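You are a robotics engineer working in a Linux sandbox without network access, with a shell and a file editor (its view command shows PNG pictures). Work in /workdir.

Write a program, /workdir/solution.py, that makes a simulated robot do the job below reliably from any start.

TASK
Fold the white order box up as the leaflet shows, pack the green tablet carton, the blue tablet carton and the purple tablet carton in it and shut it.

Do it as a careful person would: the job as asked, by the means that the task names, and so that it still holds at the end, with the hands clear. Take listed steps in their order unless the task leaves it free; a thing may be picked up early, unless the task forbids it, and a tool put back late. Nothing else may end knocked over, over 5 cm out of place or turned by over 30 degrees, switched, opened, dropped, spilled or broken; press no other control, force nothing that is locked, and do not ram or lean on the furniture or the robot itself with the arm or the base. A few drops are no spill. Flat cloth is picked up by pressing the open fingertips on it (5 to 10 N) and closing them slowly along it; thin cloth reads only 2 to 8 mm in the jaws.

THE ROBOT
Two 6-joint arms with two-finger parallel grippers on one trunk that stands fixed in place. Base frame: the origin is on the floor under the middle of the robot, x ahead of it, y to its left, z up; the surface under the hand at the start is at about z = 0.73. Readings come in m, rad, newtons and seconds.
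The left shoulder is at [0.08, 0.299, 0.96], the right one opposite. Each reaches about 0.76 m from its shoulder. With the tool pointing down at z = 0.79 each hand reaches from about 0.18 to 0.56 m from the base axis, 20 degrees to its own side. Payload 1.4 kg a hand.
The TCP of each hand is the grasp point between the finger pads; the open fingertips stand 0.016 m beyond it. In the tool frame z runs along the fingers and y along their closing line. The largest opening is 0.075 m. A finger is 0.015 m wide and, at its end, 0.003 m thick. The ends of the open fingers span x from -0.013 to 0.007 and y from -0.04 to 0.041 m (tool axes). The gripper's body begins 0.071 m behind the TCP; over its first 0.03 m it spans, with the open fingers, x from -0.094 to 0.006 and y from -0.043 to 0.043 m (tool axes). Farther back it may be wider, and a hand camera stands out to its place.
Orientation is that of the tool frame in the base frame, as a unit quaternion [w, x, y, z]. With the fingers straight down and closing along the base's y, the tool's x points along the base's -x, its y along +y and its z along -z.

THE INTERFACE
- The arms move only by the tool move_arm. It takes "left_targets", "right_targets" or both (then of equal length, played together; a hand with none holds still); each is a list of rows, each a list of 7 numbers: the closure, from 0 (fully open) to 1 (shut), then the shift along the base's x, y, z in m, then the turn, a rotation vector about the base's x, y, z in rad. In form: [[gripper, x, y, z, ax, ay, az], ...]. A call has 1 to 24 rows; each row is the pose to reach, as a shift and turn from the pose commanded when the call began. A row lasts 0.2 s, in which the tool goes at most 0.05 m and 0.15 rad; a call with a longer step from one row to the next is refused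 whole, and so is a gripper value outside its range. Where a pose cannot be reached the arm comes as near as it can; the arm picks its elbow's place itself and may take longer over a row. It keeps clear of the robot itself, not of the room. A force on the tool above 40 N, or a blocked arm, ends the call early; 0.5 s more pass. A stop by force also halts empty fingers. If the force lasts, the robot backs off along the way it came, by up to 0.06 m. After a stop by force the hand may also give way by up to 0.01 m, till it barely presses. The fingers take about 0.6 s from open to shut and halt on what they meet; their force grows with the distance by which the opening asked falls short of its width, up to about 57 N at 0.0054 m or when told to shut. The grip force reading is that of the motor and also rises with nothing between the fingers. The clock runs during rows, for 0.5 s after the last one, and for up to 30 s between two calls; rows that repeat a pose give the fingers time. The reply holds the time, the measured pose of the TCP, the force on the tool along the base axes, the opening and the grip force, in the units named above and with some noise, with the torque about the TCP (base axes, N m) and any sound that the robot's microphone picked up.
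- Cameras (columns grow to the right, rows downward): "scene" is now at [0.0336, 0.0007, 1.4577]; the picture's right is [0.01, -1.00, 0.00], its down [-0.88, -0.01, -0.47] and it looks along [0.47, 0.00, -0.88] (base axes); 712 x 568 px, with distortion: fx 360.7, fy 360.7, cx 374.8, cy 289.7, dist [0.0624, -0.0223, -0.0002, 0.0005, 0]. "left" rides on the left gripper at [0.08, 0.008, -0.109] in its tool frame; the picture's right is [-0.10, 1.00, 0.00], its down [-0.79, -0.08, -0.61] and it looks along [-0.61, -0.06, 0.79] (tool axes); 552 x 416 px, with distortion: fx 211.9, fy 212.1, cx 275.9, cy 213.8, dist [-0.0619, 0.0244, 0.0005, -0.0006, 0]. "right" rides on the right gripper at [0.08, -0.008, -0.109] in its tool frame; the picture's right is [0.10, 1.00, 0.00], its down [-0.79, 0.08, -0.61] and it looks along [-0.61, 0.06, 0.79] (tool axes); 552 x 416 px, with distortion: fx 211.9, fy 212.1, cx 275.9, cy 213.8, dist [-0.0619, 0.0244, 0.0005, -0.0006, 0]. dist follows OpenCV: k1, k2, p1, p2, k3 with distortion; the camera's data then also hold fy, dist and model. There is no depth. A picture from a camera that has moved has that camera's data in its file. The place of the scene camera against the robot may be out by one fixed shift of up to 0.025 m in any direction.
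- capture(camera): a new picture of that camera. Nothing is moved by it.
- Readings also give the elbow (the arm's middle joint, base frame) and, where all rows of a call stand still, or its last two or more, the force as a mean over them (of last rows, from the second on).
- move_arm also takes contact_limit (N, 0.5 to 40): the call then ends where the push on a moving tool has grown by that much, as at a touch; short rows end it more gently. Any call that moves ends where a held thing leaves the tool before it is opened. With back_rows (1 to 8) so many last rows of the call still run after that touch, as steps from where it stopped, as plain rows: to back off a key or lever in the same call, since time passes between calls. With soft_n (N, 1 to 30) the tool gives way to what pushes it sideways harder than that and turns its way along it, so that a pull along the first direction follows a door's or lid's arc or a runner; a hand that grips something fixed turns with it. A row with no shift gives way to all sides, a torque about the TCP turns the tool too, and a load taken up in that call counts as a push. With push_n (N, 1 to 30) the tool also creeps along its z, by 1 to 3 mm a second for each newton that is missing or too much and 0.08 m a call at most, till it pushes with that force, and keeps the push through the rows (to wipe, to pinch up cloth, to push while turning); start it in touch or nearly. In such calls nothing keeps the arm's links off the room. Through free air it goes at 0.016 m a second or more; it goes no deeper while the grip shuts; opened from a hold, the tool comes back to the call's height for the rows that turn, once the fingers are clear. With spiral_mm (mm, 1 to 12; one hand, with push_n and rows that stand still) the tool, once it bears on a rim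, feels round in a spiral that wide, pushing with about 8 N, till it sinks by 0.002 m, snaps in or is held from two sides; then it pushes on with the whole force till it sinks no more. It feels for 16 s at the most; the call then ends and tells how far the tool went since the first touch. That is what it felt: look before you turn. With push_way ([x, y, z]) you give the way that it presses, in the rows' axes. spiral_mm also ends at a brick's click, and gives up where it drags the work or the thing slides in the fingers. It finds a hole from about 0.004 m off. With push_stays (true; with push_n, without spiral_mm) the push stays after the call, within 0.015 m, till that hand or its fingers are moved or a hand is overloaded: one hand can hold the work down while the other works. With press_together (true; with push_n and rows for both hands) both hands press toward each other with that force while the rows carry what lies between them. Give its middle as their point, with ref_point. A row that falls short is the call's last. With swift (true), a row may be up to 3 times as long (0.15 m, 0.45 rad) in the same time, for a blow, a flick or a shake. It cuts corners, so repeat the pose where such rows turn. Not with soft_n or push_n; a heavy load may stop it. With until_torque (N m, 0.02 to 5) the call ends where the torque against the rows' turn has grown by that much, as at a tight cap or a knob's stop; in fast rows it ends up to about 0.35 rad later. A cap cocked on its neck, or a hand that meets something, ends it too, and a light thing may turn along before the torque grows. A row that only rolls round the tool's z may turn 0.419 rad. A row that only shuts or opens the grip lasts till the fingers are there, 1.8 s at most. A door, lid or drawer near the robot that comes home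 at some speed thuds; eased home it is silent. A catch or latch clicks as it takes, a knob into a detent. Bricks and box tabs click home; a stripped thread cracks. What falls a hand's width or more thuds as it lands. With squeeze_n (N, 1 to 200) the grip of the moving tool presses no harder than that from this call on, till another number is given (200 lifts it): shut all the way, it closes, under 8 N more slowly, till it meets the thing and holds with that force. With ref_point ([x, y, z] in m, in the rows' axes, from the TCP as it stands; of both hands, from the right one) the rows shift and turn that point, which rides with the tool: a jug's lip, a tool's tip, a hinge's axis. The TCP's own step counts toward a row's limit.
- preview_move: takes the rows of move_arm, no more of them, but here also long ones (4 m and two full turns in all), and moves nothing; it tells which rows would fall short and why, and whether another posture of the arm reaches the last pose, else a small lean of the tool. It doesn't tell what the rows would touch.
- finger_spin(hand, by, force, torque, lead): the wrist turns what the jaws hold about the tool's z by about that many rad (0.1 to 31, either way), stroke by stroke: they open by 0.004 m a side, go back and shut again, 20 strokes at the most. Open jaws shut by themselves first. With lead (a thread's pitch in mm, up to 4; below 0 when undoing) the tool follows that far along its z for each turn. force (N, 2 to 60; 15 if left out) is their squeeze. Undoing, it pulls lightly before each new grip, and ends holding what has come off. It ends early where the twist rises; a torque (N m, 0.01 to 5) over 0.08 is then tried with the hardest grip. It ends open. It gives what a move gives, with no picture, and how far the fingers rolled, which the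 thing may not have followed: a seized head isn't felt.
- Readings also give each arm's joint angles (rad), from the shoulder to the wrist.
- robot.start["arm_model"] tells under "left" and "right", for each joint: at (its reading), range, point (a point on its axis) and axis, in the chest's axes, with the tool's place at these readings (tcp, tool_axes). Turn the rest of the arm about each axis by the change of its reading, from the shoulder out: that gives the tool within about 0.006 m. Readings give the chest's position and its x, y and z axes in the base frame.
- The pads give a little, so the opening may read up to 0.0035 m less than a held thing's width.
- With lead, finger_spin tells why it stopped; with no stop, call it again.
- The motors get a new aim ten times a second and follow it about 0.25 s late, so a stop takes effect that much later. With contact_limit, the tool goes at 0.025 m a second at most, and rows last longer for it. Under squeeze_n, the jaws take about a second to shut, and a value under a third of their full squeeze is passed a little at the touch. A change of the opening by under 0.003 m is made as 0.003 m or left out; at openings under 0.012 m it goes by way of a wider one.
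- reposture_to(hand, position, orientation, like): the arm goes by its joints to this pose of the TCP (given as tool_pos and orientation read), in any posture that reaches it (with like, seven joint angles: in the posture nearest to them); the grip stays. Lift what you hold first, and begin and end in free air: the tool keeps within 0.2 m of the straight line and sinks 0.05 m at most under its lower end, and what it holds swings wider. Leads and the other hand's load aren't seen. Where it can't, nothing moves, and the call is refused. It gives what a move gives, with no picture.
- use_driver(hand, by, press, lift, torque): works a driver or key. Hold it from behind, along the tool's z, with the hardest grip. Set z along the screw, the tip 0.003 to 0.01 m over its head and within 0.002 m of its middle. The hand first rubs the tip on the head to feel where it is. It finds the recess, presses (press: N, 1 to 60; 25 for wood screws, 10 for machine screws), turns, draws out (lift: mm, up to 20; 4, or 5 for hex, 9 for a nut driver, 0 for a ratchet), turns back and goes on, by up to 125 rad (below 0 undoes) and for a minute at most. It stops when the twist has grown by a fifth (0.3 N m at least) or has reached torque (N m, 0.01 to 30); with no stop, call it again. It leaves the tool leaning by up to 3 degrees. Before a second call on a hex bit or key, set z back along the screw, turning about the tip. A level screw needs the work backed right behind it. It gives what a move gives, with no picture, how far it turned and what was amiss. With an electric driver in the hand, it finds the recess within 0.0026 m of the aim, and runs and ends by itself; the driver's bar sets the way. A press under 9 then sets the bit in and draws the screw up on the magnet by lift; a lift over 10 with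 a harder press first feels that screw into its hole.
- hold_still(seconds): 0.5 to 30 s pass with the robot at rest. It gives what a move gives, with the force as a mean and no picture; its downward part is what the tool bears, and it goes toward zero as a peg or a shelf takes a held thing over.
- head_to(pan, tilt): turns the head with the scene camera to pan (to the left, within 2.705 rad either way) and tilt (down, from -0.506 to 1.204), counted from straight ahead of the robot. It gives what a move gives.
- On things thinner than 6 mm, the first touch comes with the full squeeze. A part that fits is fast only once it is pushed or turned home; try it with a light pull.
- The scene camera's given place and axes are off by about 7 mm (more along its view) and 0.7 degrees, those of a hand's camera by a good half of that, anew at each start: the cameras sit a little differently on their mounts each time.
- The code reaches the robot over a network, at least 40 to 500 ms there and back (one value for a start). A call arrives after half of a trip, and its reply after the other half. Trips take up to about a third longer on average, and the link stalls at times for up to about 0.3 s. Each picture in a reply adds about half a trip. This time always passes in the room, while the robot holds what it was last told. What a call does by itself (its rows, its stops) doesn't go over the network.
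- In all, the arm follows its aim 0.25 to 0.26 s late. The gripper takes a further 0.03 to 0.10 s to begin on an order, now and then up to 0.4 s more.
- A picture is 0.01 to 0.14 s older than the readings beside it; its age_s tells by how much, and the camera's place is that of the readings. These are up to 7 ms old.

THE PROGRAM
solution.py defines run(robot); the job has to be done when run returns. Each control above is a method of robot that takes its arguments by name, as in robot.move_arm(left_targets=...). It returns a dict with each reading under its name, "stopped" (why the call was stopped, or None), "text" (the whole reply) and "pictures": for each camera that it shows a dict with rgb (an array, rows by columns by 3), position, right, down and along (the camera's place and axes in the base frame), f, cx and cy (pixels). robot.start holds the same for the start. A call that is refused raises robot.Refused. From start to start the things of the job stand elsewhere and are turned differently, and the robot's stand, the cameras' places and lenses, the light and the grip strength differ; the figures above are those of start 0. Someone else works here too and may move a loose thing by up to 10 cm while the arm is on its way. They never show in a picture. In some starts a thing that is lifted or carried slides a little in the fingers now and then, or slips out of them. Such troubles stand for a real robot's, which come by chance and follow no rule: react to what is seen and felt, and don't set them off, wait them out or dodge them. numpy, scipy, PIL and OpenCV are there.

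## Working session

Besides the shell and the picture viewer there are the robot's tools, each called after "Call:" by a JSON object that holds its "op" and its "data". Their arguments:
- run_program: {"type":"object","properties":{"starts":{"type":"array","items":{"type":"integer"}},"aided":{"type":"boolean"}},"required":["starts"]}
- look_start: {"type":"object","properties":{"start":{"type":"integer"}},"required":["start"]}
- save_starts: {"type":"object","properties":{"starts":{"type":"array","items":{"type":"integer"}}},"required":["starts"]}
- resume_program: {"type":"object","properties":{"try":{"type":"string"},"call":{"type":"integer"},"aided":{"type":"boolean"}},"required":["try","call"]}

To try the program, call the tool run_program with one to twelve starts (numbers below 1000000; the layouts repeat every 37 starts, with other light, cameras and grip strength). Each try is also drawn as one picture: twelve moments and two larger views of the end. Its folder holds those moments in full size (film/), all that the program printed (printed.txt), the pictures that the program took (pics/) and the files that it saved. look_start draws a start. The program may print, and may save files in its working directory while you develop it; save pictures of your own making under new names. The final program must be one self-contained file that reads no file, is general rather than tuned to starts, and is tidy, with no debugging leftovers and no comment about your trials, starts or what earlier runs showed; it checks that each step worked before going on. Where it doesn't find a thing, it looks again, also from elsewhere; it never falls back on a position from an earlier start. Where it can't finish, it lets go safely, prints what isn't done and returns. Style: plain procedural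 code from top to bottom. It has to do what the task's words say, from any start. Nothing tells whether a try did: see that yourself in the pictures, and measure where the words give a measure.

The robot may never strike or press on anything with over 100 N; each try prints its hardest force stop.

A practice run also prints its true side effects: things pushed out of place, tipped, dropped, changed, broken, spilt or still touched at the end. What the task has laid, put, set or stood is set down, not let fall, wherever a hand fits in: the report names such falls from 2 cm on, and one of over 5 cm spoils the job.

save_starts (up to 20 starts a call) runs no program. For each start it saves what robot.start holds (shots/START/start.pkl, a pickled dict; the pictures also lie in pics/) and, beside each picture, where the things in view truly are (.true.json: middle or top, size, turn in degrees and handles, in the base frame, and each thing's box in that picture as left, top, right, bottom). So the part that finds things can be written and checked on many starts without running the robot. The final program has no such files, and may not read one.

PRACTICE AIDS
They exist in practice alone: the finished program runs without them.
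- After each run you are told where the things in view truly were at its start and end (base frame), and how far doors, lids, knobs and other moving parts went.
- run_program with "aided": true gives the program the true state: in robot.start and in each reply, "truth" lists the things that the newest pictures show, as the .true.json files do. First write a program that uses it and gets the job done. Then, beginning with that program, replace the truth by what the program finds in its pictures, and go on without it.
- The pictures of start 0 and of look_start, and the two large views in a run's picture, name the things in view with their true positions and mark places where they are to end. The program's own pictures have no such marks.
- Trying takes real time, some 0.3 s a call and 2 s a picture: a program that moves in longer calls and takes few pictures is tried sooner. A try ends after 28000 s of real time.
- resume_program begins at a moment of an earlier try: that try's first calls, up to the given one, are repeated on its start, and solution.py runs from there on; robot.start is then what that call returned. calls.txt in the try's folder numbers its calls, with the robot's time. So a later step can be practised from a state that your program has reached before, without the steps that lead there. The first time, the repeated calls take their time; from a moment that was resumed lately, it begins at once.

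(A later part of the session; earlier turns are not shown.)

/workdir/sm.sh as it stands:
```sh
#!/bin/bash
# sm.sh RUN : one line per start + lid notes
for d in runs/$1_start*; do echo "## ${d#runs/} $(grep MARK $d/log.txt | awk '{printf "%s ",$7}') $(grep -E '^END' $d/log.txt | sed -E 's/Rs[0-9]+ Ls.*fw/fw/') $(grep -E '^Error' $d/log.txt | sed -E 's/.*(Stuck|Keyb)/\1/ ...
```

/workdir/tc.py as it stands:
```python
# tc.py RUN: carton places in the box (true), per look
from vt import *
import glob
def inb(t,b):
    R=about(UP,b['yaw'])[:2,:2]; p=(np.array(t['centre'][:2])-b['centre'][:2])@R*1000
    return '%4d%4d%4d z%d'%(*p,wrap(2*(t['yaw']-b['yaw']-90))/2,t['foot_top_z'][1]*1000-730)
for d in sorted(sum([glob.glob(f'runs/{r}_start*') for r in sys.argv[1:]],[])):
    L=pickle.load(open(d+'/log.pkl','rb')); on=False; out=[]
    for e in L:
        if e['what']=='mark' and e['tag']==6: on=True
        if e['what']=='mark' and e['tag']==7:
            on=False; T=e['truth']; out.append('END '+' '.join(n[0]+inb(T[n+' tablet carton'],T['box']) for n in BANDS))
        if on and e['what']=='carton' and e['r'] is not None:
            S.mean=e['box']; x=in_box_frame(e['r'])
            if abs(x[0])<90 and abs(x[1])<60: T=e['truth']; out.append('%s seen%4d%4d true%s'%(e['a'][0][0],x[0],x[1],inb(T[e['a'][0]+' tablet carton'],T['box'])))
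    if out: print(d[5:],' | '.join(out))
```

```bash
cd /workdir && ./sm.sh 080 2>&1 | cut -c1-260 | head -80; python3 tc.py 080; python3 ts2.py 080
```

```text
## 080_start136 50 123 298 451 632 752 979 1140 1357  END 1356.6 fw89 wt90 iw89 bw87 lid94 Rw96 Lw90 fl85 
## 080_start137 48 85 271 453 568 693 874 1080 1241  END 1240.8 fw89 wt93 iw87 bw87 lid94 Rw93 Lw90 fl84 
## 080_start138 47 115 299 552 669 766 1016 1189 1310  END 1310.2 fw89 wt93 iw87 bw87 lid95 Rw95 Lw90 fl83 
## 080_start139 46 46 272 414 562 659 895 1099 1238  END 1238.1 fw89 wt94 iw86 bw87 lid94 Rw95 Lw90 fl84 
## 080_start140 52 159 357 536 656 769 1053 1269  END 1375.3 fw89 wt80 iw98 bw33 Rw97 Lw90 fl55 Stuck('there is no room for the lid')
## 080_start141 53 229 422 616 739 861 1146 1279 1430  END 1429.9 fw89 wt92 iw88 bw87 lid94 Rw94 Lw90 fl85 
## 080_start142 51 260 468 663 785 901 1079 1226 1395  END 1394.7 fw89 wt92 iw88 bw87 lid95 Rw89 Lw94 fl84 
## 080_start143 51 144 339 526 661 790 1043 1276  END 1901.4 fw90 wt95 iw84 bw52 lid48 Rw95 Lw89 fl76 KeyboardInterrupt('time')
## 080_start144 46 155 306 469 544 627 828 1001 1150  END 1149.7 fw89 wt91 iw89 bw87 lid94 Rw95 Lw90 fl85 
## 080_start145 52 147 393 596 746 867 1090 1337 1497  END 1496.6 fw89 wt83 iw96 bw87 lid94 Rw91 Lw89 fl85 
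## 080_start146 46 107 271 433 521 621 802 959  END 1362.0 fw89 wt91 iw88 bw50 lid49 Rw91 Lw87 fl68 Stuck('lid')
## 080_start147 48 170 358 538 649 730 916 1071 1216  END 1216.5 fw89 wt94 iw86 bw87 lid95 Rw95 Lw90 fl83 
080_start136 g seen  -2   7 true  -3   6   0 z20 | b seen -51   6 true -47   4  -1 z20 | p seen  53   7 true  54   5   0 z20 | END g   0   7   0 z20 b -45   5   0 z20 p  54   5   0 z20
080_start137 g seen   2   5 true   2   5   0 z20 | b seen  54   5 true  49   4  -1 z20 | p seen -48   6 true -47   7   0 z20 | END g   1   4   0 z20 b  43   5  -2 z20 p -47   7   0 z20
080_start138 g seen   1   4 true   4   2   0 z20 | b seen  52   4 true  51  -2  -2 z20 | p seen -49   6 true -47   5   0 z20 | END g   4   1   0 z20 b  51  -1  -1 z20 p -47   5   0 z20
080_start139 g seen   1   3 true   4   2   0 z20 | b seen  49   8 true  48   6   0 z20 | p seen -52   1 true -52   4   0 z20 | END g   0   2  -2 z20 b  50   6   0 z20 p -52   4   0 z20
080_start140 g seen   1   6 true   2   7  -1 z20 | b seen  50   6 true  49   8  -1 z20 | p seen -50   4 true -46   4   0 z20 | END g   2   7  -1 z20 b  51   9  -1 z20 p -46   4   0 z20
080_start141 g seen  -3   8 true  -3   6   1 z20 | b seen -56   1 true -52   5   0 z20 | p seen  48  -2 true  50   1   0 z20 | END g  -2   7   0 z20 b -52   5   0 z20 p  50   1   0 z20
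080_start142 g seen  -1   7 true  -1   9   0 z20 | b seen  49   0 true  49   1  -1 z20 | p seen -53  -2 true -50  -2  -2 z20 | END g  -1   8  -1 z20 b  48   1  -1 z20 p -50  -2  -2 z20
080_start143 g seen   0   5 true  -1   1   0 z20 | b seen  55   3 true  49   2  -4 z20 | p seen -49  11 true -50   9   1 z20 | END g   2   2  -1 z20 b  62   0   0 z20 p -50   9   1 z20
080_start144 g seen   1   9 true   1   7   3 z20 | b seen  51   0 true  51   2   1 z20 | p seen -50   6 true -50   9   0 z20 | END g   0   9   0 z20 b  50   3   1 z20 p -50   9   0 z20
080_start145 g seen   1   0 true   3   2   0 z20 | b seen  56   4 true  52   7   0 z20 | p seen -54   4 true -52   3  -1 z20 | END g   0   2   0 z20 b  51   8   0 z20 p -52   3  -1 z20
080_start146 g seen  -1   5 true  -3   4  -1 z20 | b seen -55   7 true -50   4   1 z20 | p seen  50   2 true  52   4  -1 z20 | END g  -2   4   0 z20 b -52   4   1 z20 p  52   4  -1 z20
080_start147 g seen   0   4 true   0   6  -1 z20 | b seen  51   7 true  50   4   0 z20 | p seen -47   2 true -45   0   0 z20 | END g   3   6   0 z20 b  51   3   0 z20 p -45   0   0 z20
48 [2.   2.   3.   3.65] [47.   50.76 52.   52.7  55.   57.   58.   60.  ] [166.   166.   166.   166.7  169.75 172.   172.   172.  ]
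080_start140 Lbe 172 54 [ 0  0 -1 -1 -1 -1 -1 -4] [74, 74, 84, 92, 90, 92, 84, 63] [-9, -9, 3, 25, 60, 96, 129, 148] 241  ('right', 1, -1) [0.26]
080_start143 Lbe 167 59 [ 0  0 -1 -1 -1 -1 -1 -4] [85, 85, 87, 93, 90, 92, 86, 71] [-7, -7, 6, 29, 59, 92, 128, 136] 199  ('right', 1, -1) [0.24]
080_start146 Rbe 172 58 [ 0  0 -1  0  0 -1 -1 -4] [86, 86, 88, 93, 92, 92, 88, 66] [-11, -11, 6, 27, 54, 87, 126, 141] 174  ('left', 1, 1) [0.37]
080_start136 Lfe 172 58 [ 0  0  0  0  0  0 -1 -3] [70, 71, 86, 92, 91, 92, 82, 63] [-7, -7, 6, 27, 59, 94, 129, 148] 210  ('left', -1, -1) [0.3]
080_start138 Lfe 172 56 [ 0  0 -1 -1 -1 -1 -1 -3] [85, 85, 87, 92, 90, 92, 85, 66] [-8, -8, 6, 27, 55, 91, 129, 141] 306  ('left', -1, -1) [0.24]
080_start144 Lbe 166 56 [ 0  0  0  0  0  0  0 -3] [84, 84, 87, 94, 89, 91, 84, 67] [-5, -5, 7, 29, 59, 91, 126, 140] 191  ('left', 1, -1) [0.34]
080_start145 Lbe 172 57 [ 0  0  0  0 -1 -1 -1 -3] [84, 84, 86, 94, 91, 92, 85, 67] [-9, -9, 6, 24, 54, 87, 127, 144] 266  ('right', 1, -1) [0.29]
080_start145 Lfe 172 56 [ 0  1  0  0  0  0  0 -3] [68, 69, 85, 92, 90, 92, 84, 63] [-7, -6, 6, 27, 58, 93, 127, 149] 285  ('right', -1, -1) [0.23]
080_start146 Rfe 172 47 [ 0  0  0  0  0 -2 -3 -3] [72, 72, 80, 91, 92, 92, 76, 58] [-10, -10, -1, 14, 44, 81, 140, 171] 247  ('left', -1, 1) [0.29]
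080_start147 Rbe 167 58 [ 0  0  0  0  0  0  0 -3] [85, 85, 87, 92, 90, 91, 87, 69] [-7, -7, 8, 29, 58, 89, 124, 137] 291  ('left', 1, 1) [0.19]
080_start136 Lbe 172 51 [ 0  0  0  0  0  0 -1 -2] [85, 85, 85, 93, 92, 92, 78, 62] [-8, -8, 3, 23, 53, 92, 129, 159] 159  ('left', 1, -1) [0.25]
080_start136 Rfe 168 60 [ 0  0  0  0  0  0  0 -2] [85, 85, 88, 94, 90, 92, 85, 68] [-8, -8, 4, 27, 62, 93, 125, 145] 192  ('left', -1, 1) [0.32]

080_start146 Rfe 172 47 [ 0  0  0  0  0 -2 -3 -3] [72, 72, 80, 91, 92, 92, 76, 58] [-10, -10, -1, 14, 44, 81, 140, 171] 247  ('left', -1, 1) [0.29]
080_start136 Lbe 172 51 [ 0  0  0  0  0  0 -1 -2] [85, 85, 85, 93, 92, 92, 78, 62] [-8, -8, 3, 23, 53, 92, 129, 159] 159  ('left', 1, -1) [0.25]
080_start137 Rbe 172 52 [ 0  0  0  0  0  0  0 -1] [83, 83, 85, 94, 90, 91, 74, 60] [1, 1, 5, 26, 62, 105, 131, 158] 157  ('right', 1, 1) [0.22]
080_start142 Lfe 172 52 [0 1 1 0 0 0 0 0] [70, 70, 83, 92, 90, 92, 75, 58] [-8, -7, 5, 25, 57, 98, 130, 156] 288  ('right', -1, -1) [0.2]
080_start144 Rfe 172 52 [ 0  0  0  0  0  0  0 -1] [87, 87, 87, 93, 90, 92, 71, 56] [-14, -14, 2, 25, 58, 104, 130, 159] 234  ('left', -1, 1) [0.21]
080_start147 Lbe 172 53 [ 0  0 -1 -1 -1 -1 -1 -2] [86, 86, 87, 93, 92, 92, 81, 61] [-14, -14, 2, 23, 52, 89, 129, 154] 223  ('left', 1, -1) [0.3]
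```

```bash
cd /workdir && cat c6.py
```

```text
# ---------------------------------------------------------------- handling the cartons

STATION = np.array([0.39, 0])      # about where both hands can work on the box
PLACES_INSIDE = (0, -50, 50)


def carton_grip(place, facing, z, jaws):
    return straddle(crease_frame(place, (0, 0), (0, 1), facing), 0, z, 0, jaws)


def carton_outline(hand, facing, place=ORIGIN):
    return {hand: [carton_grip(place, facing, z, 60) for z in (6, 62)]}


def grip_ease(hand, places):
    """For each place, how well the hand takes a carton there, and the facing for that."""
    values = np.array([ease(carton_outline(hand, facing), places) for facing in (1, -1)])
    return values.max(0), 1 - 2 * values.argmax(0)


def take_from_memory(name):
    """Where a carton lies; it is looked for if that isn't known. From here on it no longer counts as being in the way."""
    if name in S.cartons:
        return S.cartons.pop(name)
    for view in side_views():
        inside_box = [(place_inside(S.mean[BOX], x, 1), 0.03) for x in PLACES_INSIDE if 'front' in S.done]
        for centre, reach in [(np.array([0.4, 0, 0]), 0.6), (view.at * [1, 1, 0], 0.25)] + inside_box:
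            place = find_carton(view, name, centre, reach)
            if place is not None:
                if look_up(S.footing, place[None]) < 0:
                    S.cartons[name] = place
                    survey(view, S.map)
                return S.cartons.pop(name, place)
    raise Stuck(f"the {name} carton can't be seen")


def place_inside(box, x, end):
    return np.r_[on_box(box, x, 5, 0)[:2], box[2] + 90 * end]


def lies_on_another(place):
    """Whether a carton reaches over a packed one, as it may after slipping from the jaws."""
    x, y, _ = np.transpose([in_box_frame(on_box(place, along, across, 0)) for along in (-30, 0, 30) for across in (-14, 14)])
    return any(((abs(x - taken) < 20) & (abs(y - 5) < 36)).any() for taken in S.packed)


def lies_inside(place):
    x, y, degrees = in_box_frame(place)
    return (abs(x) < 12 or 35 < abs(x) < 60) and -7 < y < 20 and abs(abs(degrees) - 90) < 12 and not lies_on_another(place)


def see_carton(hand, name, place, goal, swing=30):
    """Bring the hand to the goal near a carton and find the carton from there."""
    travel(hand, goal)
    view = picture(hand)
    view.at = view.at - CARTON_TOP * UP * lies_on_another(place)
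    seen = find_carton(view, name, place, 0.03, swing)
    if seen is None:
        seen = find_carton(view, name, place, 0.14)
    note('carton', name, 'q%.2f' % S.quality, seen is not None and carton_error(name, seen))  #dev
    if seen is None:
        raise Moved
    return seen


def free_table(places, box):
    """How far a carton at each of the places would be from the table's edge, the box and other things."""
    points = np.concatenate([places[..., :2], 0 * places[..., :1] + TABLE], -1)
    things = np.minimum(look_up(S.room, points), carton_distance(points)) - 0.05
    from_box = look_up(ndimage.distance_transform_edt(~covered_by(panel_corners(S.mean[BOX]))) * CELL, points) - 0.045
    return np.minimum(np.minimum(things, look_up(S.footing, points) - 0.045), from_box if box else 1)


def table_places(turns):
    return np.stack(np.meshgrid(np.arange(0.19, 0.6, 0.015), np.arange(-0.6, 0.6, 0.015), turns), -1).reshape(-1, 3)


def draw_nearer(name, place):
    """Drag a carton that no hand can grip to where one can, or else a part of the way."""
    leanings = np.array([about(UP, a) @ about([0, 1, 0], lean) @ about(UP, b - a) @ DOWN
                         for lean in (8, 16, 24, 34, 44, 54) for a in range(0, 360, 15) for b in range(0, 360, 15)])
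    top = np.array([0, 0, 1000 * CARTON_TOP])
    hand = max(HANDS, key=lambda hand: drag_ease(hand, on_box(place, *top), leanings).max())
    leanings = leanings[np.argsort(-drag_ease(hand, on_box(place, *top), leanings))[:500]]
    goals = table_places([place[2]])
    goals = goals[(np.linalg.norm(goals - place, axis=1) > 0.03) & (free_table(goals, False) > 0)]
    cost = np.linalg.norm(goals - place, axis=1) + 20 * np.maximum(-free_table(np.linspace(place, goals, 12)[2:], True), 0).mean(0)
    cost += 0.1 * np.minimum(lack(grip_ease(hand, goals)[0]), 4)
    best = np.argsort(cost)[:40]
    eases = np.array([np.min([drag_ease(hand, on_box(each, *top), leanings) for each in np.linspace(place, goal, 4)], 0)
                      for goal in goals[best]])
    if not (eases > -0.05).any():                  # the map overstates what stands about, so it may be grazed
        raise Stuck(f"the {name} carton is out of reach")
    worth = np.minimum(eases, AMPLE) + 3 * np.minimum(eases, 0.05) - 0.1 * leanings[:, 2, 2] - 0.5 * cost[best, None]
    i, j = np.unravel_index(worth.argmax(), worth.shape)
    goal, R = goals[best[i]], leanings[j]
    note('draw', name, hand, goal.round(2), round(cost[best[i]], 2), round(eases[i, j], 2), R[:, 2].round(2), R[:, 0].round(2))  #dev
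    rest(other(hand))
    seen = see_carton(hand, name, place, waypoint(on_box(place, *top) + 0.07 * UP, R, OPEN))
    if apart(seen, place) < 0.04:
        drag(hand, np.array([on_box(p, *top) for p in np.linspace(seen, goal, 8)]), [R] * 8)
        seen = see_carton(hand, name, np.r_[goal[:2], seen[2]], S.aim[hand])
    S.cartons[name] = seen
    raise Moved


def pick_up(hand, name, place, facing):
    rest(other(hand))
    high, swing, jaws = (75, 180, 50) if over_box(place) else (62, 30, 60)
    seen = see_carton(hand, name, place, carton_grip(place, facing, high, OPEN), swing)
    if apart(seen, place) > 0.035:
        S.cartons[name] = seen
        raise Moved
    z = 6 + 3 * over_box(seen) + 13 * lies_on_another(seen)
    go(hand, carton_grip(seen, facing, high, jaws), carton_grip(seen, facing, z + 24, jaws), free=True)
    settle(hand)
    go(hand, carton_grip(seen, facing, z, jaws), step=0.008)
    if not 34 < grip(hand, S.aim[hand], 25) < 44:
        raise Halted
    go(hand, raised(S.aim[hand], 0.028))


def carry(hand, goal):
    """Take the held carton to the goal waypoint by the lowest route that keeps clear of everything."""
    start, things = S.aim[hand], box_points(S.mean[BOX])
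    things = np.vstack([things, [on_box(c, x, 0, 20) for c in S.cartons.values() for x in (-25, 25)] or things])
    detours = [[changed(end, p=np.array([x, y, start.p[2]]))] for x in (0.25, 0.28, 0.31)
               for y in np.linspace(start.p[1], goal.p[1], 5) for end in (start, goal)]
    routes = []
    for detour in [[]] + detours:
        p, R = joint_route(hand, *(joints_for(hand, w.p, w.R) for w in [start, *detour, goal]))
        below = ((np.linalg.norm(p[:, None, :2] - things[:, :2], axis=-1) < 0.075) * (things[:, 2] - TABLE)).max(1)
        p[:, 2] = TABLE + TIP[2] + np.maximum(below + 0.022, 0.035)
        centres, radii = spheres(hand, p, R, 40)
        clear = [np.minimum((look_up(S.room, centres + height * UP) - radii).min(-1), look_up(S.room, p + height * UP) - 0.03) > 0.012
                 for height in HEIGHTS]
        p[:, 2] = ndimage.maximum_filter1d(p[:, 2] + HEIGHTS[np.argmax(clear, 0)], 3)
        room = min(joint_margin(joints_for(hand, p, R)).min() - 0.05, from_plate(*spheres(hand, p, R, 40)).min(), look_up(S.footing, p).min())
        if room > 0.01 or not detour:
            routes.append((p[:, 2].max() + p[:, 2].mean() + 0.001 * len(p), p, R))
    _, p, R = min(routes, key=lambda route: route[0])
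    note('carry at', round((p[:, 2].max() - TABLE - TIP[2]) * 1000))  #dev
    go(hand, *[changed(start, p=p, R=R) for p, R in zip(p, R)], goal, free=True)
    if opening(hand) < 30:
        raise Halted


def lower(hand, above, place, facing, z):
    """Lower the held carton at `above`, and at last to the place z mm over the table; tells whether it got there."""
    go(hand, carton_grip(above, facing, z + 32, 0), free=True)
    settle(hand)
    go(hand, carton_grip(above, facing, z + 11, 0), carton_grip(place, facing, z + 8, 0), carton_grip(place, facing, z + 4, 0), step=0.008)
    note('lowered', round(1000 * (pose(hand)[0][2] - S.aim[hand].p[2])))  #dev
    return pose(hand)[0][2] - S.aim[hand].p[2] < 0.008


def release(hand):
    here = changed(S.aim[hand], jaws=45)
    go(hand, here, here, here, raised(here, 0.055), raised(here, 0.055, jaws=OPEN), squeeze_n=200)


def set_down(hand, place, facing):
    carry(hand, carton_grip(place, facing, 35, 0))
    lower(hand, place, place, facing, 3 * over_box(place))
    release(hand)


def out_of_the_way(places):
    """How far places are from where the blank lies and where it will be turned about."""
    return np.minimum(np.minimum(*(np.linalg.norm(places[..., :2] - centre, axis=-1) for centre in (STATION, S.mean[:2]))), 0.37)


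def park(name):
    """Move a carton one step toward a spot where it isn't in the way of the folding; tells whether it may stay."""
    place = take_from_memory(name)
    spots = table_places(np.arange(0, 180, 30))
    spots = spots[free_table(spots, False) > 0]
    eases = {hand: grip_ease(hand, spots)[0] for hand in HANDS}
    worth = {hand: out_of_the_way(spots) - 0.03 * lack(eases[hand]) - (free_table(spots, True) < 0) for hand in HANDS}
    takers = [hand for hand in HANDS if grip_ease(hand, place)[0] > ENOUGH - 0.02]
    best = max(HANDS, key=lambda hand: min(worth[hand].max(), 0.29) + 0.03 * (hand in takers))
    note('park', name, round(out_of_the_way(place), 2), takers, {h: round(worth[h].max(), 2) for h in HANDS})  #dev
    if out_of_the_way(place) > min(worth[best].max() - 0.03, 0.3) or not takers and np.linalg.norm(place[:2] - STATION) > 0.2:
        S.cartons[name] = place
        return True
    if not takers:
        draw_nearer(name, place)
    hand = best if best in takers else takers[0]
    spot = spots[((worth[hand] if hand == best else np.minimum(*eases.values())) - 0.2 * np.hypot(*(spots - place)[:, :2].T)).argmax()]
    facing = grip_ease(hand, place)[1][0]
    spot[2] += 180 * (grip_ease(hand, spot)[1][0] != facing)
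    note('to', hand, spot.round(2))  #dev
    pick_up(hand, name, place, facing)
    set_down(hand, spot, facing)
    S.cartons[name] = see_carton(hand, name, spot, S.aim[hand])
    return hand == best


def put_inside(hand, facing, x, end):
    """Lay the held carton in its place in the box; tells whether that could be done."""
    wide = 1.1 * x                 # coming down here, no finger lands on the middle carton
    carry(hand, carton_grip(place_inside(S.mean[BOX], wide, end), facing, 62, 0))
    for last in (False, False, False, True):
        settle(hand, 0.005)
        seen = look(picture(hand))
        above, place = (place_inside(S.mean[BOX], each, end) for each in (wide, x))
        if not seen or ease(carton_outline(hand, facing), place)[0] < 0.05:
            return False
        over = carton_grip(above, facing, 62, 0)
        near = np.linalg.norm((over.p - pose(hand)[0])[:2]) < 0.015
        go(hand, raised(S.aim[hand], 0.005), over, free=True)
        if (near or last) and (lower(hand, above, place, facing, 3) or last):
            release(hand)
            return True
        go(hand, over)
        loosen(0.005, 2)


def pack(name):
    """Move a carton one step toward its place in the box; tells whether it is seen to lie there."""
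    place = take_from_memory(name)
    if not lies_inside(place):
        facings = {hand: facing[0] for hand in HANDS for value, facing in [grip_ease(hand, place)] if value > ENOUGH - 0.02}
        if not facings:
            draw_nearer(name, place)
        if not over_box(place):
            S.cartons[name] = place
        # The middle one goes in first: put in later, it would push its neighbours under the lid's wings.
        free = [x for x in PLACES_INSIDE if x not in S.packed][:2 if 0 in S.packed else 1]
        hand, x, end = bring([way(name + ' carton', None, (hand, x, end), carton_outline(hand, facings[hand], place_inside(ORIGIN, x, end)))
                              for hand in facings for x in free for end in (1, -1)]).arguments
        S.cartons.pop(name, None)
        pick_up(hand, name, place, facings[hand])
        if not put_inside(hand, facings[hand], x, end):
            set_down(hand, place, facings[hand])
            find_box()
            return False
        look(picture(hand))
        place = see_carton(hand, name, place_inside(S.mean[BOX], x, end), S.aim[hand])
    if not lies_inside(place):
        S.cartons[name] = place
        return False
    S.packed.add(min(PLACES_INSIDE, key=lambda x: abs(x - in_box_frame(place)[0])))
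    return True


def for_each_carton(step):
    for name in BANDS:
        keep_trying(lambda: step(name), 10, f"the {name} carton couldn't be moved")


# ---------------------------------------------------------------- the job

def wake(robot):
    S.robot, S.reply = robot, robot.start
    S.mean, S.cov = np.zeros(47), np.zeros((47, 47))
    S.done, S.tried, S.packed, S.cartons, S.clicks, S.sprung = set(), set(), set(), {}, 0, (0, 0)
    S.room, S.footing = np.ones((2, 2, 2)), np.ones((2, 2))
    expect(slice(0, 3), [0.4, 0, 0], [0.3, 0.3, 180])
    expect(SCENE, 0, [0.012] * 3 + [0.009] * 3)
    S.sent, S.aim, S.last_q, S.heading, S.lag, S.lag_cov, S.mount, S.mount_score, S.mount_looks = ({} for _ in range(9))
    for hand in HANDS:
        # The joints may be off by degrees, but in such a way that the TCP is off by millimetres only.
        J = pose_for(hand, joints_for(hand, SHOULDER[hand] * [6, 0.4, 0.85], DOWN))[2][:3]
        information = np.diag(np.radians([1, 2.5, 2.5, 2.5, 1.8, 3.5]) ** -2) + J.T @ J / 0.005 ** 2
        lasting = slice(ARM[hand].start, ARM[hand].start + 6)
        S.cov[lasting, lasting] = np.linalg.inv(information)
        S.aim[hand] = waypoint(UP, DOWN, min(opening(hand), OPEN))
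        forget_aim(hand)
        S.heading[hand] = np.zeros(6)
        S.lag[hand] = np.array([[0, friction] for friction in (0.004, 0.02, 0.014, 0.018, 0.012, 0.012)])
        S.lag_cov[hand] = np.array([np.diag([0.004, 0.005]) ** 2] * 6)
        S.mount_score[hand], S.mount_looks[hand] = np.zeros(len(MOUNT_SHIFTS)), 0


def get_bearings():
    """Find the box, the cartons and the free table, with all three cameras agreeing on where they are."""
    rest(*HANDS)
    S.reply = S.robot.head_to(pan=0, tilt=1.05)
    for calibrated in (False, True):
        view = look(picture('scene')) if calibrated else None
        view = view or find_box()
        places = {name: find_carton(view, name, np.array([0.45, 0, 0]), 0.5) for name in BANDS}
        S.cartons = {name: place for name, place in places.items() if place is not None}
        survey(view)
        for hand in HANDS * (not calibrated):
            points = np.array([on_box(S.mean[BOX], 0, y, 20) for y in (-30, 20, 70, 120)])
            travel(hand, over_point(hand, points[drag_ease(hand, points).argmax()]))
            look(picture(hand))
            rest(hand)
    return True


def run(robot):
    wake(robot)
    try:
        keep_trying(get_bearings, 3, "the table couldn't be looked over")
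        for_each_carton(park)
        work_through(flap_ways('right side', 'left side'), 'sides')
        work_through(ear_ways(), 'ears')
        work_through(flap_ways('wall top') + upright_ways(), 'hem and the sides')
        work_through(front_ways(), 'front wall')
        work_through(flap_ways('right lid wing', 'left lid wing', 'lid flap'), "lid's wings and flap")
        for_each_carton(pack)
        keep_trying(shut_box, 20, "the lid didn't stay shut")
        print('The box is folded, packed and shut.')
    except (Stuck, robot.Refused) as trouble:
        let_go_of_all()
        for hand in HANDS:
            with suppress(Halted):
                rest(hand)
        print(f'Not finished: {trouble}. The box is not shut and holds {len(S.packed)} of the 3 cartons.')
```

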